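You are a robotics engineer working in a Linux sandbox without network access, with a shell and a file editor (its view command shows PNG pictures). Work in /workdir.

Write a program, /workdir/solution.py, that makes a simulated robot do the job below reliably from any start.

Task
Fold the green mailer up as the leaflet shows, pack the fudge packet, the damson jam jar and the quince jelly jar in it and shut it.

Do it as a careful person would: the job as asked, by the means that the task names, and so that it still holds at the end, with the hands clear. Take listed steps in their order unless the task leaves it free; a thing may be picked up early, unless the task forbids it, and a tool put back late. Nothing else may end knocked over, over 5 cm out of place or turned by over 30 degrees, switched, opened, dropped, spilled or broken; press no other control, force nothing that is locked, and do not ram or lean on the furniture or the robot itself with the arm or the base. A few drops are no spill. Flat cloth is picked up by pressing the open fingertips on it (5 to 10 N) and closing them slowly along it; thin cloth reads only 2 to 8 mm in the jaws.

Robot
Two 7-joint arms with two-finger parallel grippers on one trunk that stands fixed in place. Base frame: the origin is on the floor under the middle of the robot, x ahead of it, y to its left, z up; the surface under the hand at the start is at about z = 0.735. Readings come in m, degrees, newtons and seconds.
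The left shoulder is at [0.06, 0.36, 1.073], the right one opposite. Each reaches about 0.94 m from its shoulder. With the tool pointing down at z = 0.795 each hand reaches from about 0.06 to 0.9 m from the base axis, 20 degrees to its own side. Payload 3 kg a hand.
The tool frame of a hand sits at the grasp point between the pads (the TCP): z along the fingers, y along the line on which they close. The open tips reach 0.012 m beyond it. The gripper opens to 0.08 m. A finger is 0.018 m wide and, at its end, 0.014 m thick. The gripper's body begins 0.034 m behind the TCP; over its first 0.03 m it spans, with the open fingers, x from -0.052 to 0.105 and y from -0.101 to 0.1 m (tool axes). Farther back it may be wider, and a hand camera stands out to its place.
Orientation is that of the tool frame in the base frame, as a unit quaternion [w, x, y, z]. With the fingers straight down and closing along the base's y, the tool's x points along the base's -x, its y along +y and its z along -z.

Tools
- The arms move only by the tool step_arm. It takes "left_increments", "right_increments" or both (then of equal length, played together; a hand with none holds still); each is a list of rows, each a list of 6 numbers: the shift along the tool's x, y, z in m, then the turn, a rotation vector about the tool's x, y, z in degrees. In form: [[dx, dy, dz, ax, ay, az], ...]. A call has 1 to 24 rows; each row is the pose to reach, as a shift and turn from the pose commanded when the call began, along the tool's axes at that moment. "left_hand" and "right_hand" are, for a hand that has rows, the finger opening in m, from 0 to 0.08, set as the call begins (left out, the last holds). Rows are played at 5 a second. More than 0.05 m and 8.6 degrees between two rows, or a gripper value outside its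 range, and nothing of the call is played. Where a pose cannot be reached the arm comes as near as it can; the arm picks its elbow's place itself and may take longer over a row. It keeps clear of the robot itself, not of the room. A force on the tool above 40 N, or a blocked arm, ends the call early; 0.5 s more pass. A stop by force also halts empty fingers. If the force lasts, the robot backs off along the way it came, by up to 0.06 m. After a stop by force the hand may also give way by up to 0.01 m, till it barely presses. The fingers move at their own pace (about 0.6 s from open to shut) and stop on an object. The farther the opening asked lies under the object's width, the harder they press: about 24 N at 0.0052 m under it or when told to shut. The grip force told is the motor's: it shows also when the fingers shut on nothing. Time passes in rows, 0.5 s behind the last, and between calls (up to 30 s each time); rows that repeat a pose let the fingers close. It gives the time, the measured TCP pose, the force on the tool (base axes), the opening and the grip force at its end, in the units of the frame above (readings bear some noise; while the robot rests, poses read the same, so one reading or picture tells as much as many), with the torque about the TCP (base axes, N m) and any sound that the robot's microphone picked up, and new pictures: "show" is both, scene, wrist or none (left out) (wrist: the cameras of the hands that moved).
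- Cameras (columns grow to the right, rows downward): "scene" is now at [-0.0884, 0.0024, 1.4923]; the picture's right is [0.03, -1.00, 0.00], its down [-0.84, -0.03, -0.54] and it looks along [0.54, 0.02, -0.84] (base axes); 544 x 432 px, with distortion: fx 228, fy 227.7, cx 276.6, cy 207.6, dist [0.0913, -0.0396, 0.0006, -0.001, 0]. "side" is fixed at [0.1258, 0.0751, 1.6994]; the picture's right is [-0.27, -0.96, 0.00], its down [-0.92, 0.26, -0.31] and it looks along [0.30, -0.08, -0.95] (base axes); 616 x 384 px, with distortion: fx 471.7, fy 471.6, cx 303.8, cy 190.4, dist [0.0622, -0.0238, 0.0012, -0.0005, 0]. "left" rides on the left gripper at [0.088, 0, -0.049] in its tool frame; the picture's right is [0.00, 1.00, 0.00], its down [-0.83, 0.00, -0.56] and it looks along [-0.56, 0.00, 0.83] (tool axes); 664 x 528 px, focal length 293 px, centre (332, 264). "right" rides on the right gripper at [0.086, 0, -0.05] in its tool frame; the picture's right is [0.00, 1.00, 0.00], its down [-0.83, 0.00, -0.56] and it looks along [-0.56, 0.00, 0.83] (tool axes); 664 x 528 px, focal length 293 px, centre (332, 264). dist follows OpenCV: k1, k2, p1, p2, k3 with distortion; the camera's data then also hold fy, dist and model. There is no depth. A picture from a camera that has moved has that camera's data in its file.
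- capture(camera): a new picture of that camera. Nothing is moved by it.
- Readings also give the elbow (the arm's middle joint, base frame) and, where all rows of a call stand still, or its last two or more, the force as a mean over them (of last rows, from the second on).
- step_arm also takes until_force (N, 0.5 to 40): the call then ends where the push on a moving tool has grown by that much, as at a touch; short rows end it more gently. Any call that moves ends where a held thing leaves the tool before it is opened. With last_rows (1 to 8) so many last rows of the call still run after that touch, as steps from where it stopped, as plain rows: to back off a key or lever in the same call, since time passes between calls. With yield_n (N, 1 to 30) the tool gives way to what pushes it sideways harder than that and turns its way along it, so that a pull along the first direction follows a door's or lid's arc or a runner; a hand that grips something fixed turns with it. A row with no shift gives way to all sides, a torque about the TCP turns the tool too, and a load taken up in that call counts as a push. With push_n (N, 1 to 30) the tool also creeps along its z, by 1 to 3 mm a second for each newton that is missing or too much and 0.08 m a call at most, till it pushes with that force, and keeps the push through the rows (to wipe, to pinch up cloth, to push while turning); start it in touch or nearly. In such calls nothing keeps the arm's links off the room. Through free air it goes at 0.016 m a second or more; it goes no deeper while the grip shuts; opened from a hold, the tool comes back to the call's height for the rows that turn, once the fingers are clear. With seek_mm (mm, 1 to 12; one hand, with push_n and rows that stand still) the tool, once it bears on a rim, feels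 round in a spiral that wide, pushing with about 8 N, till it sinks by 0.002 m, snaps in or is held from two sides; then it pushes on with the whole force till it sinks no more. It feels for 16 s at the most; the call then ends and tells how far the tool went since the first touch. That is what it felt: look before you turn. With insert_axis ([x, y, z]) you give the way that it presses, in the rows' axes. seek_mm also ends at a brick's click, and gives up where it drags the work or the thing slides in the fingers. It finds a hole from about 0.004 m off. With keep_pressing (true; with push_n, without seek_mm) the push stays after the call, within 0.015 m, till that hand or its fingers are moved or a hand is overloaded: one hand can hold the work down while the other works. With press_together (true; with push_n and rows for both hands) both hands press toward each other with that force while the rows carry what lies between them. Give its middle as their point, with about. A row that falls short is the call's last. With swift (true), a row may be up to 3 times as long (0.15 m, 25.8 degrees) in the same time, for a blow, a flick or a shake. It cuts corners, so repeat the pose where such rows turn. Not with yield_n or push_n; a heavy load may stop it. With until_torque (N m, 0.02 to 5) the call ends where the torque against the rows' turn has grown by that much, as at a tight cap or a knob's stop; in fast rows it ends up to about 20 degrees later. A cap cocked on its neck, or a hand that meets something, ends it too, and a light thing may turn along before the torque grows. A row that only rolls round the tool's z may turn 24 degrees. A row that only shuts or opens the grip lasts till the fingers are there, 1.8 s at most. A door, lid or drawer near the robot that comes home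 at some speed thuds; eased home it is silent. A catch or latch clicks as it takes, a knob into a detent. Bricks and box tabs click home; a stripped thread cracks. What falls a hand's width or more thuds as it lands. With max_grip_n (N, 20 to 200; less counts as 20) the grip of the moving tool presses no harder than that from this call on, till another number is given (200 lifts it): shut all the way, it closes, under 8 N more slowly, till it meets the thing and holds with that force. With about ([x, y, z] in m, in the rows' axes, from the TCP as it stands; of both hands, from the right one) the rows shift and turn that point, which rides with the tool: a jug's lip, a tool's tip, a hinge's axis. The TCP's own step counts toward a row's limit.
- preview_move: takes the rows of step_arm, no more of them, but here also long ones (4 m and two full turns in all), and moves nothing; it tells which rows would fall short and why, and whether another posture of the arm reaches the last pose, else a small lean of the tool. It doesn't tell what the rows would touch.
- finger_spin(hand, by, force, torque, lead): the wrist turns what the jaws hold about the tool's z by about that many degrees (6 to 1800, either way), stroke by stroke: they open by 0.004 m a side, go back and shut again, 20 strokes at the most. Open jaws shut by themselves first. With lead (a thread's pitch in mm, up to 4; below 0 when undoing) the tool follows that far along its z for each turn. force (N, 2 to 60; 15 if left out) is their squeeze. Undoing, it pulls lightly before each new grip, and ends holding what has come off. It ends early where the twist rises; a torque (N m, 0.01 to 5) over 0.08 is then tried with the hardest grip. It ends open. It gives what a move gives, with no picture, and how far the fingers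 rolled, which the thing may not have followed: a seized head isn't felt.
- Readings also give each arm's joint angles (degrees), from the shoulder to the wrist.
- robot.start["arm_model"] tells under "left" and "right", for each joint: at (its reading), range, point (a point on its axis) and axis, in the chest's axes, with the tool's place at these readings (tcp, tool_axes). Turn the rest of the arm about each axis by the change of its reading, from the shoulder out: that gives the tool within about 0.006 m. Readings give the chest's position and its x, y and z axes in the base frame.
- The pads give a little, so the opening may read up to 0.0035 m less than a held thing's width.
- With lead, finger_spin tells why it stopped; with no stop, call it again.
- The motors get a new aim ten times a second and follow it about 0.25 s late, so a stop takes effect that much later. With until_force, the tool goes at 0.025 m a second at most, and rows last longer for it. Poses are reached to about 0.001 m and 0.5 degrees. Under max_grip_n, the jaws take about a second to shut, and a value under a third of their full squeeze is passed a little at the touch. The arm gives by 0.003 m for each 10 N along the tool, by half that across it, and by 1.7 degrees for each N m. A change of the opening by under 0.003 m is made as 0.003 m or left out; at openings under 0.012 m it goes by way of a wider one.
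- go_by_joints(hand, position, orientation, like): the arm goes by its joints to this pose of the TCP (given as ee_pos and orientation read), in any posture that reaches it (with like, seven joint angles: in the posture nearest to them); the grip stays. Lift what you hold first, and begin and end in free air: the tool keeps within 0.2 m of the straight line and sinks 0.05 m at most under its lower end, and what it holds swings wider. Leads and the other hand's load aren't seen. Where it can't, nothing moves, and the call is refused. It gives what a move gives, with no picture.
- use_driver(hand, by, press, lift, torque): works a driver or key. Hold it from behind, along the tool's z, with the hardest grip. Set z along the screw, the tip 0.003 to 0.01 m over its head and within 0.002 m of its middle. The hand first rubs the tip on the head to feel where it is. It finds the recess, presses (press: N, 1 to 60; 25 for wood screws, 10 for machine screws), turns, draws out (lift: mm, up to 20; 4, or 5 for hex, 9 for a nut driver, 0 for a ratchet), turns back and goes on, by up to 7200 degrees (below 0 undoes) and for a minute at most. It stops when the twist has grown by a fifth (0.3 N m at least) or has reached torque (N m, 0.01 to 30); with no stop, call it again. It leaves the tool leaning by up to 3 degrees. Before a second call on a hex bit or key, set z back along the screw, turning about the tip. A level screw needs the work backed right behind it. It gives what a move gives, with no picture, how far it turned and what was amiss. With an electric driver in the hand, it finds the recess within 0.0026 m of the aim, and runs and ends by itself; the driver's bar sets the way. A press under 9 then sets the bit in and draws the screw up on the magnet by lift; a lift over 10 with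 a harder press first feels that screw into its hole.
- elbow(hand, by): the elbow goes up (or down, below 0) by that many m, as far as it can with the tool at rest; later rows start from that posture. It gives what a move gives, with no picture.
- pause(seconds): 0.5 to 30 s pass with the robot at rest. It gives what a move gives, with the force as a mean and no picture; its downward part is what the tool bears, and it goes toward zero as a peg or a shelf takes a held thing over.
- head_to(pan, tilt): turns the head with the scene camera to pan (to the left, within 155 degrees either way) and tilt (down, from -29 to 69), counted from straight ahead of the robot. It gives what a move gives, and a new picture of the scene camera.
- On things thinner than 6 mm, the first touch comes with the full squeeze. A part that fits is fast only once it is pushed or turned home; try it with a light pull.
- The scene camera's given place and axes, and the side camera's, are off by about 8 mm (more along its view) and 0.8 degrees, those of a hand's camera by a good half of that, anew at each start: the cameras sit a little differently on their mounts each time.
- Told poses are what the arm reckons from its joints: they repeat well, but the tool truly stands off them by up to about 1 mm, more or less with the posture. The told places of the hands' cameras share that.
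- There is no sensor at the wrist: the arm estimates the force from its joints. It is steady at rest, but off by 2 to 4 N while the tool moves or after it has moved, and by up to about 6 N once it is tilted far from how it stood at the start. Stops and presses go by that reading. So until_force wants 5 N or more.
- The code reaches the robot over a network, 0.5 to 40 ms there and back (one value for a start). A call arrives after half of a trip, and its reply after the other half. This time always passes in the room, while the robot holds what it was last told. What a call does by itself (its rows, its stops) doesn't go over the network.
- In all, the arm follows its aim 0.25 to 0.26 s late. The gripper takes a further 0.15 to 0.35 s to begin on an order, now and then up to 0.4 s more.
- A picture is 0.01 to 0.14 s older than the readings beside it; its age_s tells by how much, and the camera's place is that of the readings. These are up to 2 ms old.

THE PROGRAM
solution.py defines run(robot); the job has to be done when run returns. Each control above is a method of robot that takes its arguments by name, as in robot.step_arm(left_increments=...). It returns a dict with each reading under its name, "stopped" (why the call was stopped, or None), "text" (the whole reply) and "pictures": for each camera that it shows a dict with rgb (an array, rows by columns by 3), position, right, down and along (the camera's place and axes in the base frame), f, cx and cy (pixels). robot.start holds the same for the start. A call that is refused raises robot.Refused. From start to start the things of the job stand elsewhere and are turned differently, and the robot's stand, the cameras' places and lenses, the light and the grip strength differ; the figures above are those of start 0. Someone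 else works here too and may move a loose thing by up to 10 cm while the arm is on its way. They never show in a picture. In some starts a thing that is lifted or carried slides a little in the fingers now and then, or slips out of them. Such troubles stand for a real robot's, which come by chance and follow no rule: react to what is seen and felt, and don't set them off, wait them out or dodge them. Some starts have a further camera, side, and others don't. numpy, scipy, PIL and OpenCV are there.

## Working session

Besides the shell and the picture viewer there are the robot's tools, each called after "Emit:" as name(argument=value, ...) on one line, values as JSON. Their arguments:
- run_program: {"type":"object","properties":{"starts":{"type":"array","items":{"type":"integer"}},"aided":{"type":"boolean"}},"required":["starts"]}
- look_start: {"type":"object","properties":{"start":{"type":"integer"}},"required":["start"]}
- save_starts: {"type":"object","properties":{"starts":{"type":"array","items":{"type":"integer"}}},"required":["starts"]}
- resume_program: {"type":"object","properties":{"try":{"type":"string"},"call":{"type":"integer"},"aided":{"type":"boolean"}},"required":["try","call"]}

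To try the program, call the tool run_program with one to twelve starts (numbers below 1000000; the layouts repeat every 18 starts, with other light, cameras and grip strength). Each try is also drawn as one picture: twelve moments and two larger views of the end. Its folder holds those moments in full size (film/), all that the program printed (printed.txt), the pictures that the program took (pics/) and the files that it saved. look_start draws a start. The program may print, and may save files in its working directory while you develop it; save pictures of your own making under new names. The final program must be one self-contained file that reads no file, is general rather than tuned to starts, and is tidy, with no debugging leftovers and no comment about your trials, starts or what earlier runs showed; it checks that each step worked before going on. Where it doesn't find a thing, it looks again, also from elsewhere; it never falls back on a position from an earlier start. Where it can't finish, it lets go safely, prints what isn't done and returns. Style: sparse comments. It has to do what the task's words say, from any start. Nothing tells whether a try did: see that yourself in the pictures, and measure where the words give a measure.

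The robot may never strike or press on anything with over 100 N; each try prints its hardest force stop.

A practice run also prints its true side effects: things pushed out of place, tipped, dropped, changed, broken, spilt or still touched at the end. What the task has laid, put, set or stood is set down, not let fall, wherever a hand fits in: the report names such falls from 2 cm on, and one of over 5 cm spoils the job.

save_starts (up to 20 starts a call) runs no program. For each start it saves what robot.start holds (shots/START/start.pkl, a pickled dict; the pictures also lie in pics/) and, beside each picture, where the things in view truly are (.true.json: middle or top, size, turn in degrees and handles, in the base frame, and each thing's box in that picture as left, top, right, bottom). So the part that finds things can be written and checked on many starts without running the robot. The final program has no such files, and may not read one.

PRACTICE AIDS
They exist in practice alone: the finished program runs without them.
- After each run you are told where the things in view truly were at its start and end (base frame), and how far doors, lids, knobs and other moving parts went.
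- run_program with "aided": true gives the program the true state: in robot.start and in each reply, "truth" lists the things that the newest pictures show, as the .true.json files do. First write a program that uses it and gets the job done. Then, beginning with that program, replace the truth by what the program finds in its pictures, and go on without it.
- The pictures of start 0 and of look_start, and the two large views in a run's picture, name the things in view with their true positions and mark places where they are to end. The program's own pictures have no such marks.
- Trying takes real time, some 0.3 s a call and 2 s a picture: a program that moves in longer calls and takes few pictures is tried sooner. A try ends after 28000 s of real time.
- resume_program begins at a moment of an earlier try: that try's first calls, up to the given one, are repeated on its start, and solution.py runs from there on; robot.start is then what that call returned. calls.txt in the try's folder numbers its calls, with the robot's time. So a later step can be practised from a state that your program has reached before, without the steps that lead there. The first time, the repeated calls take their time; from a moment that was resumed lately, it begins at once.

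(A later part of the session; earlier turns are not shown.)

Emit:
run_program(starts=[54,56,57,59,60,61,63,64,66,67,69,71])

```text
start 54: the program ran to its end; ended at 982 s after 532 calls; force stops 1, the hardest at 40 N; side effects: none; picture: runs/164_start54/film.png
truly, at the start (base frame, m): green mailer middle [0.356, -0.044, 0.736], turned -61.0 degrees; fudge packet middle [0.535, -0.258, 0.744], turned -79.0 degrees; green mailer inside top [0.359, -0.042, 0.738], turned -61.0 degrees; damson jam jar middle [0.29, 0.311, 0.755], turned 96.0 degrees; quince jelly jar middle [0.527, 0.223, 0.755], turned 25.0 degrees; leaflet middle [0.75, -0.106, 0.868], turned -99.0 degrees; green mailer right inner wall middle [0.449, -0.211, 0.736], turned to -0.0 degrees (shut 90.0, open 0.0); green mailer right back ear middle [0.478, -0.1, 0.736], turned to 0.0 degrees (shut 90.0, open 0.0); green mailer right lid wing middle [0.545, -0.055, 0.736], turned to 0.0 degrees (shut 90.0, open 0.0); green mailer right wall top middle [0.433, -0.181, 0.736], turned to -0.0 degrees (shut 90.0, open 0.0); green mailer right outer wall middle [0.416, -0.151, 0.736], turned to -0.0 degrees (shut 90.0, open 0.0); green mailer left lid wing middle [0.445, 0.123, 0.736], turned to 0.0 degrees (shut 90.0, open 0.0); green mailer right front ear middle [0.34, -0.177, 0.736], turned to -0.0 degrees (shut 90.0, open 0.0); green mailer back wall middle [0.426, -0.004, 0.736], turned to -0.0 degrees (shut 90.0, open 0.0); green mailer tuck flap middle [0.561, 0.071, 0.736], turned to -0.0 degrees (shut 90.0, open 0.0); green mailer lid middle [0.495, 0.034, 0.736], turned to -0.0 degrees (shut 90.0, open 0.0)
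truly, at the end (base frame, m): green mailer middle [0.461, 0.005, 0.736], turned 86.0 degrees; fudge packet middle [0.455, -0.037, 0.747], turned 3.0 degrees; green mailer inside top [0.457, 0.005, 0.738], turned 86.0 degrees; damson jam jar middle [0.484, 0.036, 0.758], turned 50.0 degrees; quince jelly jar middle [0.441, 0.004, 0.76], turned 5.0 degrees; green mailer left wall top middle [0.455, -0.083, 0.8], turned to 89.7 degrees (shut 90.0, open 0.0); green mailer right wall top middle [0.467, 0.092, 0.799], turned to 90.5 degrees (shut 90.0, open 0.0); green mailer left outer wall middle [0.455, -0.086, 0.768], turned to 89.6 degrees (shut 90.0, open 0.0); green mailer left front ear middle [0.483, -0.084, 0.767], turned to 89.4 degrees (shut 90.0, open 0.0); green mailer left lid wing middle [0.454, -0.074, 0.774], turned to 91.2 degrees (shut 90.0, open 0.0); green mailer left inner wall middle [0.455, -0.079, 0.769], turned to 89.7 degrees (shut 90.0, open 0.0); green mailer right outer wall middle [0.467, 0.096, 0.768], turned to 89.6 degrees (shut 90.0, open 0.0); green mailer left back ear middle [0.428, -0.081, 0.766], turned to 89.4 degrees (shut 90.0, open 0.0); green mailer right back ear middle [0.44, 0.094, 0.766], turned to 89.4 degrees (shut 90.0, open 0.0); green mailer right inner wall middle [0.467, 0.089, 0.769], turned to 88.9 degrees (shut 90.0, open 0.0); green mailer right lid wing middle [0.465, 0.082, 0.774], turned to 94.8 degrees (shut 90.0, open 0.0)
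truly, parts that move: green mailer right inner wall turns from 90 (shut) to 0 (open) degrees: -0 at the start, -0 to 110.7 on the way, 88.9 at the end; green mailer right back ear turns from 90 (shut) to 0 (open) degrees: 0 at the start, 0 to 133.2 on the way, 89.4 at the end; green mailer right lid wing turns from 90 (shut) to 0 (open) degrees: 0 at the start, 0 to 172 on the way, 94.8 at the end; green mailer right wall top turns from 90 (shut) to 0 (open) degrees: -0 at the start, -0 to 99.3 on the way, 90.5 at the end; green mailer right outer wall turns from 90 (shut) to 0 (open) degrees: -0 at the start, -0 to 112 on the way, 89.6 at the end; green mailer left lid wing turns from 90 (shut) to 0 (open) degrees: 0 at the start, -0.3 to 153.2 on the way, 91.2 at the end; green mailer right front ear turns from 90 (shut) to 0 (open) degrees: -0 at the start, -0 to 155.4 on the way, 89.4 at the end; green mailer back wall turns from 90 (shut) to 0 (open) degrees: -0 at the start, -0 to 113.7 on the way, 91.2 at the end
The mailer is folded, packed and shut.

start 56: the program ran to its end; ended at 936 s after 506 calls; force stops 0; side effects: none; picture: runs/164_start56/film.png
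truly, at the start (base frame, m): green mailer middle [0.464, -0.002, 0.736], turned -85.0 degrees; fudge packet middle [0.624, -0.192, 0.744], turned -12.0 degrees; green mailer inside top [0.468, -0.002, 0.738], turned -85.0 degrees; damson jam jar middle [0.586, 0.19, 0.755], turned -38.0 degrees; quince jelly jar middle [0.36, 0.197, 0.755], turned 64.0 degrees; green mailer right inner wall middle [0.481, -0.193, 0.736], turned to -0.0 degrees (shut 90.0, open 0.0); green mailer right wall top middle [0.478, -0.159, 0.736], turned to -0.0 degrees (shut 90.0, open 0.0); green mailer right outer wall middle [0.475, -0.124, 0.736], turned to -0.0 degrees (shut 90.0, open 0.0); green mailer right back ear middle [0.553, -0.104, 0.736], turned to 0.0 degrees (shut 90.0, open 0.0); green mailer right front ear middle [0.395, -0.118, 0.736], turned to -0.0 degrees (shut 90.0, open 0.0); green mailer left lid wing middle [0.614, 0.114, 0.736], turned to 0.0 degrees (shut 90.0, open 0.0); green mailer right lid wing middle [0.632, -0.09, 0.736], turned to 0.0 degrees (shut 90.0, open 0.0); green mailer left back ear middle [0.534, 0.113, 0.736], turned to 0.0 degrees (shut 90.0, open 0.0); green mailer left inner wall middle [0.448, 0.188, 0.736], turned to -0.0 degrees (shut 90.0, open 0.0); green mailer left wall top middle [0.451, 0.155, 0.736], turned to -0.0 degrees (shut 90.0, open 0.0); green mailer back wall middle [0.545, 0.005, 0.736], turned to -0.0 degrees (shut 90.0, open 0.0)
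truly, at the end (base frame, m): green mailer middle [0.466, 0.009, 0.736], turned 84.0 degrees; fudge packet middle [0.462, -0.033, 0.747], turned 3.0 degrees; green mailer inside top [0.462, 0.009, 0.738], turned 84.0 degrees; damson jam jar middle [0.452, 0.01, 0.758], turned -37.0 degrees; quince jelly jar middle [0.491, 0.038, 0.758], turned 12.0 degrees; green mailer left wall top middle [0.458, -0.078, 0.799], turned to 93.3 degrees (shut 90.0, open 0.0); green mailer right wall top middle [0.475, 0.096, 0.8], turned to 90.4 degrees (shut 90.0, open 0.0); green mailer left outer wall middle [0.457, -0.082, 0.768], turned to 89.6 degrees (shut 90.0, open 0.0); green mailer right outer wall middle [0.475, 0.099, 0.768], turned to 89.6 degrees (shut 90.0, open 0.0); green mailer left front ear middle [0.485, -0.081, 0.767], turned to 89.4 degrees (shut 90.0, open 0.0); green mailer right back ear middle [0.448, 0.099, 0.766], turned to 89.4 degrees (shut 90.0, open 0.0); green mailer left lid wing middle [0.457, -0.069, 0.774], turned to 93.2 degrees (shut 90.0, open 0.0); green mailer left inner wall middle [0.458, -0.075, 0.768], turned to 86.0 degrees (shut 90.0, open 0.0); green mailer right lid wing middle [0.472, 0.087, 0.774], turned to 93.2 degrees (shut 90.0, open 0.0); green mailer right inner wall middle [0.474, 0.092, 0.769], turned to 89.0 degrees (shut 90.0, open 0.0); green mailer right front ear middle [0.503, 0.093, 0.767], turned to 89.8 degrees (shut 90.0, open 0.0)
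truly, parts that move: green mailer right inner wall turns from 90 (shut) to 0 (open) degrees: -0 at the start, -0 to 111.9 on the way, 89 at the end; green mailer right wall top turns from 90 (shut) to 0 (open) degrees: -0 at the start, -0.2 to 99.2 on the way, 90.4 at the end; green mailer right outer wall turns from 90 (shut) to 0 (open) degrees: -0 at the start, -0 to 112.5 on the way, 89.6 at the end; green mailer right back ear turns from 90 (shut) to 0 (open) degrees: 0 at the start, 0 to 133.5 on the way, 89.4 at the end; green mailer right front ear turns from 90 (shut) to 0 (open) degrees: -0 at the start, -0 to 155.9 on the way, 89.8 at the end; green mailer left lid wing turns from 90 (shut) to 0 (open) degrees: 0 at the start, -0.3 to 156.7 on the way, 93.2 at the end; green mailer right lid wing turns from 90 (shut) to 0 (open) degrees: 0 at the start, 0 to 172 on the way, 93.2 at the end; green mailer left back ear turns from 90 (shut) to 0 (open) degrees: 0 at the start, 0 to 134.4 on the way, 89.4 at the end
The mailer is folded, packed and shut.

start 57: the program ran to its end; ended at 957 s after 517 calls; force stops 0; side effects: none; picture: runs/164_start57/film.png
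truly, at the start (base frame, m): green mailer middle [0.577, 0.192, 0.736], turned -150.0 degrees; fudge packet middle [0.508, -0.2, 0.744], turned -143.0 degrees; green mailer inside top [0.579, 0.188, 0.738], turned -150.0 degrees; damson jam jar middle [0.594, 0.442, 0.755], turned 93.0 degrees; quince jelly jar middle [0.45, 0.423, 0.755], turned 147.0 degrees; green mailer front wall middle [0.536, 0.261, 0.736], turned to 0.0 degrees (shut 90.0, open 0.0); green mailer right lid wing middle [0.569, 0.003, 0.736], turned to 0.0 degrees (shut 90.0, open 0.0); green mailer right front ear middle [0.443, 0.205, 0.736], turned to -0.0 degrees (shut 90.0, open 0.0); green mailer left front ear middle [0.631, 0.315, 0.736], turned to -0.0 degrees (shut 90.0, open 0.0); green mailer right back ear middle [0.523, 0.069, 0.736], turned to 0.0 degrees (shut 90.0, open 0.0); green mailer right inner wall middle [0.412, 0.095, 0.736], turned to -0.0 degrees (shut 90.0, open 0.0); green mailer right wall top middle [0.441, 0.112, 0.736], turned to -0.0 degrees (shut 90.0, open 0.0); green mailer right outer wall middle [0.471, 0.13, 0.736], turned to -0.0 degrees (shut 90.0, open 0.0); green mailer lid middle [0.657, 0.054, 0.736], turned to -0.0 degrees (shut 90.0, open 0.0); green mailer left outer wall middle [0.683, 0.253, 0.736], turned to -0.0 degrees (shut 90.0, open 0.0); green mailer tuck flap middle [0.695, -0.011, 0.736], turned to -0.0 degrees (shut 90.0, open 0.0)
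truly, at the end (base frame, m): green mailer middle [0.464, 0.012, 0.736], turned 85.0 degrees; fudge packet middle [0.458, -0.028, 0.747], turned 176.0 degrees; green mailer inside top [0.46, 0.013, 0.738], turned 85.0 degrees; damson jam jar middle [0.448, 0.016, 0.758], turned 43.0 degrees; quince jelly jar middle [0.487, 0.045, 0.758], turned 97.0 degrees; green mailer right wall top middle [0.473, 0.1, 0.8], turned to 90.4 degrees (shut 90.0, open 0.0); green mailer left wall top middle [0.456, -0.075, 0.8], turned to 88.5 degrees (shut 90.0, open 0.0); green mailer right outer wall middle [0.473, 0.103, 0.768], turned to 89.6 degrees (shut 90.0, open 0.0); green mailer right back ear middle [0.446, 0.102, 0.766], turned to 89.4 degrees (shut 90.0, open 0.0); green mailer left outer wall middle [0.456, -0.078, 0.768], turned to 89.6 degrees (shut 90.0, open 0.0); green mailer right inner wall middle [0.472, 0.096, 0.769], turned to 89.0 degrees (shut 90.0, open 0.0); green mailer right lid wing middle [0.47, 0.09, 0.774], turned to 94.5 degrees (shut 90.0, open 0.0); green mailer left front ear middle [0.484, -0.077, 0.767], turned to 89.4 degrees (shut 90.0, open 0.0); green mailer right front ear middle [0.501, 0.097, 0.767], turned to 89.4 degrees (shut 90.0, open 0.0); green mailer left inner wall middle [0.456, -0.071, 0.769], turned to 90.8 degrees (shut 90.0, open 0.0); green mailer left lid wing middle [0.455, -0.065, 0.774], turned to 93.3 degrees (shut 90.0, open 0.0)
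truly, parts that move: green mailer front wall turns from 90 (shut) to 0 (open) degrees: 0 at the start, -13.3 to 105.4 on the way, 89.2 at the end; green mailer right lid wing turns from 90 (shut) to 0 (open) degrees: 0 at the start, 0 to 172 on the way, 94.5 at the end; green mailer right front ear turns from 90 (shut) to 0 (open) degrees: -0 at the start, -0 to 155.4 on the way, 89.4 at the end; green mailer left front ear turns from 90 (shut) to 0 (open) degrees: -0 at the start, -0 to 157.9 on the way, 89.4 at the end; green mailer right back ear turns from 90 (shut) to 0 (open) degrees: 0 at the start, 0 to 133 on the way, 89.4 at the end; green mailer right inner wall turns from 90 (shut) to 0 (open) degrees: -0 at the start, -0 to 111.4 on the way, 89 at the end; green mailer right wall top turns from 90 (shut) to 0 (open) degrees: -0 at the start, -0.1 to 99.3 on the way, 90.4 at the end; green mailer right outer wall turns from 90 (shut) to 0 (open) degrees: -0 at the start, -0 to 112.2 on the way, 89.6 at the end
The mailer is folded, packed and shut.

start 59: the program ran to its end; ended at 631 s after 312 calls; force stops 0; side effects: none; picture: runs/164_start59/film.png
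truly, at the start (base frame, m): green mailer middle [0.445, 0.077, 0.736], turned 137.0 degrees; fudge packet middle [0.32, -0.264, 0.744], turned 107.0 degrees; green mailer inside top [0.443, 0.074, 0.738], turned 137.0 degrees; damson jam jar middle [0.309, 0.464, 0.755], turned 128.0 degrees; quince jelly jar middle [0.446, 0.378, 0.755], turned -121.0 degrees; leaflet middle [0.779, 0.13, 0.868], turned -84.0 degrees; green mailer left front ear middle [0.579, 0.06, 0.736], turned to -0.0 degrees (shut 90.0, open 0.0); green mailer left wall top middle [0.56, -0.031, 0.736], turned to -0.0 degrees (shut 90.0, open 0.0); green mailer left inner wall middle [0.585, -0.054, 0.736], turned to -0.0 degrees (shut 90.0, open 0.0); green mailer left outer wall middle [0.535, -0.007, 0.736], turned to -0.0 degrees (shut 90.0, open 0.0); green mailer left back ear middle [0.471, -0.055, 0.736], turned to 0.0 degrees (shut 90.0, open 0.0); green mailer front wall middle [0.5, 0.136, 0.736], turned to 0.0 degrees (shut 90.0, open 0.0); green mailer back wall middle [0.39, 0.018, 0.736], turned to -0.0 degrees (shut 90.0, open 0.0); green mailer left lid wing middle [0.411, -0.109, 0.736], turned to 0.0 degrees (shut 90.0, open 0.0); green mailer right front ear middle [0.42, 0.209, 0.736], turned to -0.0 degrees (shut 90.0, open 0.0); green mailer lid middle [0.336, -0.039, 0.736], turned to -0.0 degrees (shut 90.0, open 0.0)
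truly, at the end (base frame, m): green mailer middle [0.504, 0.006, 0.736], turned 91.0 degrees; fudge packet middle [0.56, -0.319, 0.744], turned -180.0 degrees; green mailer inside top [0.5, 0.006, 0.738], turned 91.0 degrees; damson jam jar middle [0.309, 0.464, 0.755], turned 128.0 degrees; quince jelly jar middle [0.461, 0.48, 0.755], turned -122.0 degrees; green mailer right inner wall middle [0.5, 0.149, 0.823], turned to 1.0 degrees (shut 90.0, open 0.0); green mailer left lid wing middle [0.412, -0.098, 0.836], turned to 0.0 degrees (shut 90.0, open 0.0); green mailer right lid wing middle [0.408, 0.107, 0.836], turned to 1.4 degrees (shut 90.0, open 0.0); green mailer right wall top middle [0.501, 0.132, 0.793], turned to 0.3 degrees (shut 90.0, open 0.0); green mailer left wall top middle [0.506, -0.108, 0.798], turned to 42.4 degrees (shut 90.0, open 0.0); green mailer left inner wall middle [0.506, -0.077, 0.801], turned to 70.4 degrees (shut 90.0, open 0.0); green mailer left back ear middle [0.46, -0.087, 0.773], turned to 78.0 degrees (shut 90.0, open 0.0); green mailer left outer wall middle [0.506, -0.097, 0.766], turned to 66.6 degrees (shut 90.0, open 0.0); green mailer right outer wall middle [0.501, 0.114, 0.764], turned to 58.4 degrees (shut 90.0, open 0.0); green mailer right back ear middle [0.456, 0.098, 0.773], turned to 75.4 degrees (shut 90.0, open 0.0); green mailer left front ear middle [0.55, -0.082, 0.773], turned to 85.0 degrees (shut 90.0, open 0.0)
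truly, parts that move: green mailer left front ear turns from 90 (shut) to 0 (open) degrees: -0 at the start, -0 to 156.7 on the way, 85 at the end; green mailer left wall top turns from 90 (shut) to 0 (open) degrees: -0 at the start, -0.3 to 74.1 on the way, 42.4 at the end; green mailer left inner wall turns from 90 (shut) to 0 (open) degrees: -0 at the start, -0 to 119.4 on the way, 70.4 at the end; green mailer left outer wall turns from 90 (shut) to 0 (open) degrees: -0 at the start, -0.2 to 113.1 on the way, 66.6 at the end; green mailer left back ear turns from 90 (shut) to 0 (open) degrees: 0 at the start, 0 to 135.1 on the way, 78 at the end; green mailer front wall turns from 90 (shut) to 0 (open) degrees: 0 at the start, -13.5 to 105.1 on the way, 61.6 at the end; green mailer back wall turns from 90 (shut) to 0 (open) degrees: -0 at the start, -0 to 114.7 on the way, 61.8 at the end; green mailer left lid wing turns from 90 (shut) to 0 (open) degrees: 0 at the start, 0 to 0.1 on the way, 0 at the end
Stopped: the tab did not click into its slot. Not done: lock the side walls; pack the fudge and the jars; shut the lid

start 60: the program ran to its end; ended at 919 s after 495 calls; force stops 1, the hardest at 46 N; side effects: none; picture: runs/164_start60/film.png
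truly, at the start (base frame, m): green mailer middle [0.438, 0.028, 0.736], turned -96.0 degrees; fudge packet middle [0.539, -0.376, 0.744], turned 52.0 degrees; green mailer inside top [0.442, 0.027, 0.738], turned -96.0 degrees; damson jam jar middle [0.504, 0.373, 0.755], turned 26.0 degrees; quince jelly jar middle [0.562, 0.22, 0.755], turned -138.0 degrees; green mailer right lid wing middle [0.587, -0.09, 0.736], turned to 0.0 degrees (shut 90.0, open 0.0); green mailer right back ear middle [0.506, -0.088, 0.736], turned to 0.0 degrees (shut 90.0, open 0.0); green mailer right wall top middle [0.423, -0.129, 0.736], turned to -0.0 degrees (shut 90.0, open 0.0); green mailer left inner wall middle [0.457, 0.218, 0.736], turned to -0.0 degrees (shut 90.0, open 0.0); green mailer right outer wall middle [0.426, -0.094, 0.736], turned to -0.0 degrees (shut 90.0, open 0.0); green mailer right inner wall middle [0.42, -0.163, 0.736], turned to -0.0 degrees (shut 90.0, open 0.0); green mailer lid middle [0.597, 0.012, 0.736], turned to -0.0 degrees (shut 90.0, open 0.0); green mailer left wall top middle [0.453, 0.184, 0.736], turned to -0.0 degrees (shut 90.0, open 0.0); green mailer back wall middle [0.519, 0.02, 0.736], turned to -0.0 degrees (shut 90.0, open 0.0); green mailer tuck flap middle [0.672, 0.005, 0.736], turned to -0.0 degrees (shut 90.0, open 0.0); green mailer left outer wall middle [0.45, 0.15, 0.736], turned to -0.0 degrees (shut 90.0, open 0.0)
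truly, at the end (base frame, m): green mailer middle [0.457, 0.008, 0.736], turned 85.0 degrees; fudge packet middle [0.454, -0.034, 0.747], turned -1.0 degrees; green mailer inside top [0.453, 0.008, 0.738], turned 85.0 degrees; damson jam jar middle [0.484, 0.038, 0.758], turned -24.0 degrees; quince jelly jar middle [0.442, 0.008, 0.758], turned -144.0 degrees; green mailer left wall top middle [0.449, -0.08, 0.8], turned to 89.6 degrees (shut 90.0, open 0.0); green mailer right wall top middle [0.465, 0.095, 0.8], turned to 90.4 degrees (shut 90.0, open 0.0); green mailer left lid wing middle [0.454, -0.071, 0.801], turned to 90.7 degrees (shut 90.0, open 0.0); green mailer right lid wing middle [0.469, 0.085, 0.801], turned to 93.2 degrees (shut 90.0, open 0.0); green mailer left outer wall middle [0.449, -0.083, 0.768], turned to 89.6 degrees (shut 90.0, open 0.0); green mailer left front ear middle [0.477, -0.082, 0.767], turned to 89.4 degrees (shut 90.0, open 0.0); green mailer right outer wall middle [0.466, 0.098, 0.768], turned to 89.6 degrees (shut 90.0, open 0.0); green mailer left inner wall middle [0.449, -0.076, 0.769], turned to 89.7 degrees (shut 90.0, open 0.0); green mailer right back ear middle [0.438, 0.098, 0.766], turned to 89.4 degrees (shut 90.0, open 0.0); green mailer right front ear middle [0.494, 0.092, 0.767], turned to 89.4 degrees (shut 90.0, open 0.0); green mailer left back ear middle [0.422, -0.077, 0.766], turned to 89.4 degrees (shut 90.0, open 0.0)
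truly, parts that move: green mailer right lid wing turns from 90 (shut) to 0 (open) degrees: 0 at the start, 0 to 172 on the way, 93.2 at the end; green mailer right back ear turns from 90 (shut) to 0 (open) degrees: 0 at the start, 0 to 134.3 on the way, 89.4 at the end; green mailer right wall top turns from 90 (shut) to 0 (open) degrees: -0 at the start, -0 to 99.1 on the way, 90.4 at the end; green mailer left inner wall turns from 90 (shut) to 0 (open) degrees: -0 at the start, -0 to 117 on the way, 89.7 at the end; green mailer right outer wall turns from 90 (shut) to 0 (open) degrees: -0 at the start, -0 to 112.2 on the way, 89.6 at the end; green mailer right inner wall turns from 90 (shut) to 0 (open) degrees: -0 at the start, -0 to 111.3 on the way, 89 at the end; green mailer lid turns from 90 (shut) to 0 (open) degrees: -0 at the start, -1.5 to 69.3 on the way, 61 at the end; green mailer left wall top turns from 90 (shut) to 0 (open) degrees: -0 at the start, -0 to 89.9 on the way, 89.6 at the end
Stopped: the lid does not stay down. Not done: shut the lid

start 61: the program ran to its end; ended at 951 s after 509 calls; force stops 0; side effects: none; picture: runs/164_start61/film.png
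truly, at the start (base frame, m): green mailer middle [0.478, 0.078, 0.736], turned -85.0 degrees; fudge packet middle [0.514, -0.33, 0.744], turned -1.0 degrees; green mailer inside top [0.482, 0.078, 0.738], turned -85.0 degrees; damson jam jar middle [0.39, 0.253, 0.755], turned -52.0 degrees; quince jelly jar middle [0.541, 0.462, 0.755], turned -59.0 degrees; green mailer right inner wall middle [0.494, -0.113, 0.736], turned to -0.0 degrees (shut 90.0, open 0.0); green mailer right wall top middle [0.491, -0.079, 0.736], turned to -0.0 degrees (shut 90.0, open 0.0); green mailer left inner wall middle [0.463, 0.268, 0.736], turned to -0.0 degrees (shut 90.0, open 0.0); green mailer right outer wall middle [0.488, -0.044, 0.736], turned to -0.0 degrees (shut 90.0, open 0.0); green mailer right back ear middle [0.566, -0.024, 0.736], turned to 0.0 degrees (shut 90.0, open 0.0); green mailer left wall top middle [0.466, 0.234, 0.736], turned to -0.0 degrees (shut 90.0, open 0.0); green mailer right front ear middle [0.408, -0.037, 0.736], turned to -0.0 degrees (shut 90.0, open 0.0); green mailer right lid wing middle [0.645, -0.012, 0.736], turned to 0.0 degrees (shut 90.0, open 0.0); green mailer left outer wall middle [0.468, 0.2, 0.736], turned to -0.0 degrees (shut 90.0, open 0.0); green mailer left back ear middle [0.548, 0.192, 0.736], turned to 0.0 degrees (shut 90.0, open 0.0); green mailer left lid wing middle [0.629, 0.192, 0.736], turned to 0.0 degrees (shut 90.0, open 0.0)
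truly, at the end (base frame, m): green mailer middle [0.466, 0.012, 0.736], turned 83.0 degrees; fudge packet middle [0.462, -0.028, 0.747], turned -5.0 degrees; green mailer inside top [0.462, 0.013, 0.738], turned 83.0 degrees; damson jam jar middle [0.491, 0.042, 0.758], turned -160.0 degrees; quince jelly jar middle [0.447, 0.016, 0.758], turned -66.0 degrees; green mailer right wall top middle [0.477, 0.099, 0.8], turned to 90.4 degrees (shut 90.0, open 0.0); green mailer left wall top middle [0.456, -0.075, 0.8], turned to 89.8 degrees (shut 90.0, open 0.0); green mailer right outer wall middle [0.477, 0.103, 0.768], turned to 89.6 degrees (shut 90.0, open 0.0); green mailer right back ear middle [0.45, 0.102, 0.766], turned to 89.4 degrees (shut 90.0, open 0.0); green mailer left outer wall middle [0.455, -0.078, 0.768], turned to 89.6 degrees (shut 90.0, open 0.0); green mailer left front ear middle [0.484, -0.078, 0.767], turned to 89.4 degrees (shut 90.0, open 0.0); green mailer right inner wall middle [0.476, 0.096, 0.769], turned to 89.0 degrees (shut 90.0, open 0.0); green mailer right lid wing middle [0.474, 0.089, 0.774], turned to 95.3 degrees (shut 90.0, open 0.0); green mailer left lid wing middle [0.455, -0.066, 0.774], turned to 91.4 degrees (shut 90.0, open 0.0); green mailer left inner wall middle [0.456, -0.071, 0.769], turned to 89.6 degrees (shut 90.0, open 0.0); green mailer right front ear middle [0.505, 0.096, 0.767], turned to 89.4 degrees (shut 90.0, open 0.0)
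truly, parts that move: green mailer right inner wall turns from 90 (shut) to 0 (open) degrees: -0 at the start, -0 to 110.4 on the way, 89 at the end; green mailer right wall top turns from 90 (shut) to 0 (open) degrees: -0 at the start, -0.1 to 99.1 on the way, 90.4 at the end; green mailer left inner wall turns from 90 (shut) to 0 (open) degrees: -0 at the start, -0 to 116.5 on the way, 89.6 at the end; green mailer right outer wall turns from 90 (shut) to 0 (open) degrees: -0 at the start, -0 to 112.1 on the way, 89.6 at the end; green mailer right back ear turns from 90 (shut) to 0 (open) degrees: 0 at the start, 0 to 133 on the way, 89.4 at the end; green mailer left wall top turns from 90 (shut) to 0 (open) degrees: -0 at the start, -0.1 to 90 on the way, 89.8 at the end; green mailer right front ear turns from 90 (shut) to 0 (open) degrees: -0 at the start, -0 to 155.3 on the way, 89.4 at the end; green mailer right lid wing turns from 90 (shut) to 0 (open) degrees: 0 at the start, 0 to 172 on the way, 95.3 at the end
The mailer is folded, packed and shut.

start 63: the program ran to its end; ended at 936 s after 506 calls; force stops 0; side effects: none; picture: runs/164_start63/film.png
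truly, at the start (base frame, m): green mailer middle [0.445, 0.136, 0.736], turned 106.0 degrees; fudge packet middle [0.4, -0.346, 0.744], turned -40.0 degrees; green mailer inside top [0.441, 0.135, 0.738], turned 106.0 degrees; damson jam jar middle [0.469, 0.361, 0.755], turned -94.0 degrees; quince jelly jar middle [0.351, 0.423, 0.755], turned -51.0 degrees; green mailer left inner wall middle [0.499, -0.048, 0.736], turned to -0.0 degrees (shut 90.0, open 0.0); green mailer right inner wall middle [0.392, 0.32, 0.736], turned to -0.0 degrees (shut 90.0, open 0.0); green mailer left wall top middle [0.489, -0.015, 0.736], turned to -0.0 degrees (shut 90.0, open 0.0); green mailer right wall top middle [0.401, 0.287, 0.736], turned to -0.0 degrees (shut 90.0, open 0.0); green mailer right outer wall middle [0.411, 0.253, 0.736], turned to -0.0 degrees (shut 90.0, open 0.0); green mailer left outer wall middle [0.48, 0.018, 0.736], turned to -0.0 degrees (shut 90.0, open 0.0); green mailer left front ear middle [0.552, 0.053, 0.736], turned to -0.0 degrees (shut 90.0, open 0.0); green mailer right front ear middle [0.491, 0.262, 0.736], turned to -0.0 degrees (shut 90.0, open 0.0); green mailer right back ear middle [0.339, 0.218, 0.736], turned to 0.0 degrees (shut 90.0, open 0.0); leaflet middle [0.78, 0.038, 0.868], turned -102.0 degrees; green mailer left back ear middle [0.4, 0.009, 0.736], turned to 0.0 degrees (shut 90.0, open 0.0)
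truly, at the end (base frame, m): green mailer middle [0.467, 0.005, 0.736], turned 85.0 degrees; fudge packet middle [0.463, -0.036, 0.747], turned -1.0 degrees; green mailer inside top [0.463, 0.006, 0.738], turned 85.0 degrees; quince jelly jar middle [0.49, 0.037, 0.758], turned -103.0 degrees; green mailer left wall top middle [0.459, -0.082, 0.8], turned to 88.9 degrees (shut 90.0, open 0.0); green mailer right wall top middle [0.476, 0.093, 0.8], turned to 90.0 degrees (shut 90.0, open 0.0); green mailer left outer wall middle [0.458, -0.085, 0.768], turned to 89.6 degrees (shut 90.0, open 0.0); green mailer left front ear middle [0.487, -0.085, 0.767], turned to 89.4 degrees (shut 90.0, open 0.0); green mailer left lid wing middle [0.458, -0.073, 0.774], turned to 91.5 degrees (shut 90.0, open 0.0); green mailer left inner wall middle [0.459, -0.078, 0.769], turned to 90.4 degrees (shut 90.0, open 0.0); green mailer right outer wall middle [0.476, 0.096, 0.768], turned to 89.6 degrees (shut 90.0, open 0.0); green mailer left back ear middle [0.432, -0.079, 0.766], turned to 89.4 degrees (shut 90.0, open 0.0); green mailer right lid wing middle [0.473, 0.084, 0.774], turned to 92.3 degrees (shut 90.0, open 0.0); green mailer right inner wall middle [0.475, 0.089, 0.769], turned to 89.4 degrees (shut 90.0, open 0.0); green mailer right front ear middle [0.503, 0.09, 0.767], turned to 89.8 degrees (shut 90.0, open 0.0); green mailer lid middle [0.467, 0.005, 0.797], turned to 91.5 degrees (shut 90.0, open 0.0)
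truly, parts that move: green mailer left inner wall turns from 90 (shut) to 0 (open) degrees: -0 at the start, -0 to 118.7 on the way, 90.4 at the end; green mailer right inner wall turns from 90 (shut) to 0 (open) degrees: -0 at the start, -0 to 111.5 on the way, 89.4 at the end; green mailer left wall top turns from 90 (shut) to 0 (open) degrees: -0 at the start, -0.1 to 89.8 on the way, 88.9 at the end; green mailer right wall top turns from 90 (shut) to 0 (open) degrees: -0 at the start, -0 to 99.2 on the way, 90 at the end; green mailer right outer wall turns from 90 (shut) to 0 (open) degrees: -0 at the start, -0 to 111.9 on the way, 89.6 at the end; green mailer left outer wall turns from 90 (shut) to 0 (open) degrees: -0 at the start, -0 to 112.4 on the way, 89.6 at the end; green mailer left front ear turns from 90 (shut) to 0 (open) degrees: -0 at the start, -0 to 155.7 on the way, 89.4 at the end; green mailer right front ear turns from 90 (shut) to 0 (open) degrees: -0 at the start, -0 to 155.2 on the way, 89.8 at the end
The mailer is folded, packed and shut.

start 64: the program ran to its end; ended at 938 s after 495 calls; force stops 0; side effects: none; picture: runs/164_start64/film.png
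truly, at the start (base frame, m): green mailer middle [0.458, 0.021, 0.736], turned 76.0 degrees; fudge packet middle [0.352, -0.235, 0.744], turned -80.0 degrees; green mailer inside top [0.454, 0.022, 0.738], turned 76.0 degrees; damson jam jar middle [0.339, 0.285, 0.755], turned -125.0 degrees; quince jelly jar middle [0.351, 0.407, 0.755], turned -57.0 degrees; green mailer left front ear middle [0.51, -0.103, 0.736], turned to -0.0 degrees (shut 90.0, open 0.0); leaflet middle [0.794, 0.038, 0.868], turned -89.0 degrees; green mailer front wall middle [0.536, 0.002, 0.736], turned to 0.0 degrees (shut 90.0, open 0.0); green mailer left outer wall middle [0.43, -0.098, 0.736], turned to -0.0 degrees (shut 90.0, open 0.0); green mailer left wall top middle [0.422, -0.132, 0.736], turned to -0.0 degrees (shut 90.0, open 0.0); green mailer left inner wall middle [0.414, -0.165, 0.736], turned to -0.0 degrees (shut 90.0, open 0.0); green mailer right front ear middle [0.561, 0.109, 0.736], turned to -0.0 degrees (shut 90.0, open 0.0); green mailer left back ear middle [0.356, -0.066, 0.736], turned to 0.0 degrees (shut 90.0, open 0.0); green mailer right inner wall middle [0.503, 0.207, 0.736], turned to -0.0 degrees (shut 90.0, open 0.0); green mailer back wall middle [0.38, 0.04, 0.736], turned to -0.0 degrees (shut 90.0, open 0.0); green mailer right outer wall middle [0.487, 0.14, 0.736], turned to -0.0 degrees (shut 90.0, open 0.0)
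truly, at the end (base frame, m): green mailer middle [0.462, 0.012, 0.736], turned 83.0 degrees; fudge packet middle [0.457, -0.03, 0.747], turned 178.0 degrees; green mailer inside top [0.458, 0.012, 0.738], turned 83.0 degrees; damson jam jar middle [0.446, 0.014, 0.758], turned -132.0 degrees; quince jelly jar middle [0.485, 0.042, 0.758], turned -109.0 degrees; green mailer right wall top middle [0.473, 0.099, 0.8], turned to 90.4 degrees (shut 90.0, open 0.0); green mailer left wall top middle [0.452, -0.075, 0.799], turned to 90.5 degrees (shut 90.0, open 0.0); green mailer right outer wall middle [0.473, 0.102, 0.768], turned to 89.6 degrees (shut 90.0, open 0.0); green mailer right back ear middle [0.446, 0.102, 0.766], turned to 89.4 degrees (shut 90.0, open 0.0); green mailer left outer wall middle [0.452, -0.079, 0.768], turned to 89.6 degrees (shut 90.0, open 0.0); green mailer left front ear middle [0.48, -0.079, 0.767], turned to 89.4 degrees (shut 90.0, open 0.0); green mailer right lid wing middle [0.47, 0.09, 0.774], turned to 93.3 degrees (shut 90.0, open 0.0); green mailer right inner wall middle [0.472, 0.095, 0.769], turned to 89.0 degrees (shut 90.0, open 0.0); green mailer right front ear middle [0.5, 0.095, 0.767], turned to 89.4 degrees (shut 90.0, open 0.0); green mailer left inner wall middle [0.452, -0.072, 0.769], turned to 88.9 degrees (shut 90.0, open 0.0); green mailer left lid wing middle [0.451, -0.066, 0.774], turned to 92.5 degrees (shut 90.0, open 0.0)
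truly, parts that move: green mailer left front ear turns from 90 (shut) to 0 (open) degrees: -0 at the start, -0 to 155.8 on the way, 89.4 at the end; green mailer front wall turns from 90 (shut) to 0 (open) degrees: 0 at the start, -13.5 to 105.6 on the way, 89.2 at the end; green mailer left outer wall turns from 90 (shut) to 0 (open) degrees: -0 at the start, -0.4 to 112.9 on the way, 89.6 at the end; green mailer left wall top turns from 90 (shut) to 0 (open) degrees: -0 at the start, -0 to 90.6 on the way, 90.5 at the end; green mailer left inner wall turns from 90 (shut) to 0 (open) degrees: -0 at the start, -0 to 114.8 on the way, 88.9 at the end; green mailer right front ear turns from 90 (shut) to 0 (open) degrees: -0 at the start, -0 to 155.3 on the way, 89.4 at the end; green mailer left back ear turns from 90 (shut) to 0 (open) degrees: 0 at the start, 0 to 134.6 on the way, 89.4 at the end; green mailer right inner wall turns from 90 (shut) to 0 (open) degrees: -0 at the start, -0 to 110.9 on the way, 89 at the end
The mailer is folded, packed and shut.

start 66: the program ran to its end; ended at 952 s after 518 calls; force stops 0; side effects: none; picture: runs/164_start66/film.png
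truly, at the start (base frame, m): green mailer middle [0.546, 0.034, 0.736], turned 119.0 degrees; fudge packet middle [0.486, -0.326, 0.744], turned 70.0 degrees; green mailer inside top [0.543, 0.032, 0.738], turned 119.0 degrees; damson jam jar middle [0.48, 0.433, 0.755], turned -137.0 degrees; quince jelly jar middle [0.571, 0.271, 0.755], turned 5.0 degrees; green mailer left lid wing middle [0.458, -0.133, 0.736], turned to 0.0 degrees (shut 90.0, open 0.0); green mailer left back ear middle [0.531, -0.099, 0.736], turned to 0.0 degrees (shut 90.0, open 0.0); green mailer left outer wall middle [0.606, -0.072, 0.736], turned to -0.0 degrees (shut 90.0, open 0.0); green mailer left wall top middle [0.623, -0.103, 0.736], turned to -0.0 degrees (shut 90.0, open 0.0); green mailer left inner wall middle [0.64, -0.132, 0.736], turned to -0.0 degrees (shut 90.0, open 0.0); green mailer lid middle [0.407, -0.044, 0.736], turned to -0.0 degrees (shut 90.0, open 0.0); green mailer back wall middle [0.476, -0.005, 0.736], turned to -0.0 degrees (shut 90.0, open 0.0); green mailer tuck flap middle [0.342, -0.081, 0.736], turned to -0.0 degrees (shut 90.0, open 0.0); green mailer right inner wall middle [0.452, 0.201, 0.736], turned to -0.0 degrees (shut 90.0, open 0.0); green mailer right wall top middle [0.469, 0.171, 0.736], turned to -0.0 degrees (shut 90.0, open 0.0); green mailer left front ear middle [0.668, -0.022, 0.736], turned to -0.0 degrees (shut 90.0, open 0.0)
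truly, at the end (base frame, m): green mailer middle [0.477, 0.014, 0.736], turned 85.0 degrees; fudge packet middle [0.471, -0.028, 0.747], turned -3.0 degrees; green mailer inside top [0.473, 0.014, 0.738], turned 85.0 degrees; damson jam jar middle [0.502, 0.046, 0.758], turned 173.0 degrees; quince jelly jar middle [0.459, 0.016, 0.758], turned 1.0 degrees; green mailer right wall top middle [0.484, 0.101, 0.8], turned to 90.4 degrees (shut 90.0, open 0.0); green mailer left wall top middle [0.469, -0.074, 0.8], turned to 88.6 degrees (shut 90.0, open 0.0); green mailer right outer wall middle [0.484, 0.104, 0.768], turned to 89.6 degrees (shut 90.0, open 0.0); green mailer right back ear middle [0.457, 0.103, 0.766], turned to 89.4 degrees (shut 90.0, open 0.0); green mailer right inner wall middle [0.483, 0.097, 0.769], turned to 89.0 degrees (shut 90.0, open 0.0); green mailer left outer wall middle [0.469, -0.077, 0.768], turned to 89.6 degrees (shut 90.0, open 0.0); green mailer right lid wing middle [0.481, 0.091, 0.774], turned to 95.2 degrees (shut 90.0, open 0.0); green mailer left front ear middle [0.497, -0.076, 0.767], turned to 89.4 degrees (shut 90.0, open 0.0); green mailer right front ear middle [0.511, 0.099, 0.767], turned to 89.9 degrees (shut 90.0, open 0.0); green mailer left inner wall middle [0.47, -0.07, 0.769], turned to 90.7 degrees (shut 90.0, open 0.0); green mailer left lid wing middle [0.468, -0.065, 0.774], turned to 92.1 degrees (shut 90.0, open 0.0)
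truly, parts that move: green mailer left lid wing turns from 90 (shut) to 0 (open) degrees: 0 at the start, -1.7 to 155.8 on the way, 92.1 at the end; green mailer left back ear turns from 90 (shut) to 0 (open) degrees: 0 at the start, 0 to 135.3 on the way, 89.4 at the end; green mailer left outer wall turns from 90 (shut) to 0 (open) degrees: -0 at the start, -0.3 to 112.1 on the way, 89.6 at the end; green mailer left wall top turns from 90 (shut) to 0 (open) degrees: -0 at the start, -0.3 to 90 on the way, 88.6 at the end; green mailer left inner wall turns from 90 (shut) to 0 (open) degrees: -0 at the start, -0 to 119.5 on the way, 90.7 at the end; green mailer lid turns from 90 (shut) to 0 (open) degrees: -0 at the start, -2 to 91.5 on the way, 91.5 at the end; green mailer back wall turns from 90 (shut) to 0 (open) degrees: -0 at the start, -0 to 116.2 on the way, 91.2 at the end; green mailer tuck flap turns from 90 (shut) to 0 (open) degrees: -0 at the start, -1.1 to 115.9 on the way, 88.1 at the end
The mailer is folded, packed and shut.

start 67: the program ran to its end; ended at 950 s after 503 calls; force stops 1, the hardest at 40 N; side effects: none; picture: runs/164_start67/film.png
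truly, at the start (base frame, m): green mailer middle [0.506, -0.042, 0.736], turned 88.0 degrees; fudge packet middle [0.384, -0.267, 0.744], turned -131.0 degrees; green mailer inside top [0.502, -0.042, 0.738], turned 88.0 degrees; damson jam jar middle [0.414, 0.221, 0.755], turned -154.0 degrees; quince jelly jar middle [0.655, 0.285, 0.755], turned -75.0 degrees; green mailer left front ear middle [0.581, -0.154, 0.736], turned to -0.0 degrees (shut 90.0, open 0.0); green mailer left wall top middle [0.5, -0.2, 0.736], turned to -0.0 degrees (shut 90.0, open 0.0); green mailer left outer wall middle [0.501, -0.165, 0.736], turned to -0.0 degrees (shut 90.0, open 0.0); leaflet middle [0.789, -0.087, 0.868], turned -88.0 degrees; green mailer left inner wall middle [0.499, -0.234, 0.736], turned to -0.0 degrees (shut 90.0, open 0.0); green mailer front wall middle [0.586, -0.045, 0.736], turned to 0.0 degrees (shut 90.0, open 0.0); green mailer left back ear middle [0.423, -0.148, 0.736], turned to 0.0 degrees (shut 90.0, open 0.0); green mailer right inner wall middle [0.513, 0.149, 0.736], turned to -0.0 degrees (shut 90.0, open 0.0); green mailer right wall top middle [0.512, 0.115, 0.736], turned to -0.0 degrees (shut 90.0, open 0.0); green mailer back wall middle [0.425, -0.04, 0.736], turned to -0.0 degrees (shut 90.0, open 0.0); green mailer left lid wing middle [0.343, -0.139, 0.736], turned to 0.0 degrees (shut 90.0, open 0.0)
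truly, at the end (base frame, m): green mailer middle [0.464, 0.009, 0.736], turned 83.0 degrees; fudge packet middle [0.461, -0.031, 0.747], turned 174.0 degrees; green mailer inside top [0.46, 0.01, 0.738], turned 83.0 degrees; damson jam jar middle [0.45, 0.011, 0.758], turned -156.0 degrees; quince jelly jar middle [0.49, 0.038, 0.758], turned -128.0 degrees; green mailer left wall top middle [0.454, -0.078, 0.8], turned to 88.8 degrees (shut 90.0, open 0.0); green mailer right wall top middle [0.475, 0.096, 0.799], turned to 90.5 degrees (shut 90.0, open 0.0); green mailer left outer wall middle [0.454, -0.081, 0.768], turned to 89.6 degrees (shut 90.0, open 0.0); green mailer right outer wall middle [0.475, 0.1, 0.768], turned to 89.6 degrees (shut 90.0, open 0.0); green mailer left front ear middle [0.482, -0.081, 0.767], turned to 89.4 degrees (shut 90.0, open 0.0); green mailer right back ear middle [0.448, 0.099, 0.766], turned to 89.4 degrees (shut 90.0, open 0.0); green mailer left lid wing middle [0.453, -0.07, 0.774], turned to 90.0 degrees (shut 90.0, open 0.0); green mailer left inner wall middle [0.454, -0.074, 0.769], turned to 90.5 degrees (shut 90.0, open 0.0); green mailer right inner wall middle [0.474, 0.092, 0.769], turned to 88.9 degrees (shut 90.0, open 0.0); green mailer right lid wing middle [0.472, 0.086, 0.774], turned to 95.1 degrees (shut 90.0, open 0.0); green mailer right front ear middle [0.502, 0.093, 0.767], turned to 89.5 degrees (shut 90.0, open 0.0)
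truly, parts that move: green mailer left front ear turns from 90 (shut) to 0 (open) degrees: -0 at the start, -0 to 154.7 on the way, 89.4 at the end; green mailer left wall top turns from 90 (shut) to 0 (open) degrees: -0 at the start, -0.1 to 90 on the way, 88.8 at the end; green mailer left outer wall turns from 90 (shut) to 0 (open) degrees: -0 at the start, -0.3 to 112 on the way, 89.6 at the end; green mailer left inner wall turns from 90 (shut) to 0 (open) degrees: -0 at the start, -0 to 119.6 on the way, 90.5 at the end; green mailer front wall turns from 90 (shut) to 0 (open) degrees: 0 at the start, -13.9 to 104.7 on the way, 89.2 at the end; green mailer left back ear turns from 90 (shut) to 0 (open) degrees: 0 at the start, 0 to 134 on the way, 89.4 at the end; green mailer right inner wall turns from 90 (shut) to 0 (open) degrees: -0 at the start, -0 to 111.9 on the way, 88.9 at the end; green mailer right wall top turns from 90 (shut) to 0 (open) degrees: -0 at the start, -0 to 99.2 on the way, 90.5 at the end
The mailer is folded, packed and shut.

start 69: the program ran to its end; ended at 931 s after 497 calls; force stops 0; side effects: none; picture: runs/164_start69/film.png
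truly, at the start (base frame, m): green mailer middle [0.531, 0.182, 0.736], turned -79.0 degrees; fudge packet middle [0.539, -0.218, 0.744], turned 15.0 degrees; green mailer inside top [0.535, 0.182, 0.738], turned -79.0 degrees; damson jam jar middle [0.704, 0.391, 0.755], turned -158.0 degrees; quince jelly jar middle [0.403, 0.358, 0.755], turned 46.0 degrees; green mailer left front ear middle [0.433, 0.274, 0.736], turned to -0.0 degrees (shut 90.0, open 0.0); green mailer left inner wall middle [0.496, 0.37, 0.736], turned to -0.0 degrees (shut 90.0, open 0.0); green mailer left wall top middle [0.502, 0.336, 0.736], turned to -0.0 degrees (shut 90.0, open 0.0); green mailer left outer wall middle [0.508, 0.302, 0.736], turned to -0.0 degrees (shut 90.0, open 0.0); green mailer right front ear middle [0.473, 0.06, 0.736], turned to -0.0 degrees (shut 90.0, open 0.0); green mailer right inner wall middle [0.566, -0.006, 0.736], turned to -0.0 degrees (shut 90.0, open 0.0); green mailer right wall top middle [0.559, 0.027, 0.736], turned to -0.0 degrees (shut 90.0, open 0.0); green mailer front wall middle [0.452, 0.167, 0.736], turned to 0.0 degrees (shut 90.0, open 0.0); green mailer left back ear middle [0.588, 0.303, 0.736], turned to 0.0 degrees (shut 90.0, open 0.0); green mailer right outer wall middle [0.553, 0.061, 0.736], turned to -0.0 degrees (shut 90.0, open 0.0); green mailer back wall middle [0.61, 0.196, 0.736], turned to -0.0 degrees (shut 90.0, open 0.0)
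truly, at the end (base frame, m): green mailer middle [0.465, 0.012, 0.736], turned 85.0 degrees; fudge packet middle [0.458, -0.031, 0.747], turned -2.0 degrees; damson jam jar middle [0.489, 0.042, 0.758], turned 154.0 degrees; quince jelly jar middle [0.448, 0.013, 0.758], turned 41.0 degrees; green mailer right wall top middle [0.472, 0.099, 0.799], turned to 90.5 degrees (shut 90.0, open 0.0); green mailer left wall top middle [0.457, -0.075, 0.8], turned to 88.9 degrees (shut 90.0, open 0.0); green mailer right outer wall middle [0.472, 0.103, 0.768], turned to 89.6 degrees (shut 90.0, open 0.0); green mailer left outer wall middle [0.457, -0.079, 0.768], turned to 89.6 degrees (shut 90.0, open 0.0); green mailer right back ear middle [0.445, 0.101, 0.766], turned to 89.4 degrees (shut 90.0, open 0.0); green mailer right inner wall middle [0.471, 0.096, 0.769], turned to 88.8 degrees (shut 90.0, open 0.0); green mailer left front ear middle [0.485, -0.078, 0.767], turned to 89.4 degrees (shut 90.0, open 0.0); green mailer right lid wing middle [0.469, 0.089, 0.774], turned to 95.1 degrees (shut 90.0, open 0.0); green mailer left lid wing middle [0.456, -0.067, 0.774], turned to 90.4 degrees (shut 90.0, open 0.0); green mailer left inner wall middle [0.458, -0.072, 0.769], turned to 90.4 degrees (shut 90.0, open 0.0); green mailer left back ear middle [0.43, -0.073, 0.766], turned to 89.4 degrees (shut 90.0, open 0.0); green mailer lid middle [0.464, 0.012, 0.797], turned to 91.5 degrees (shut 90.0, open 0.0)
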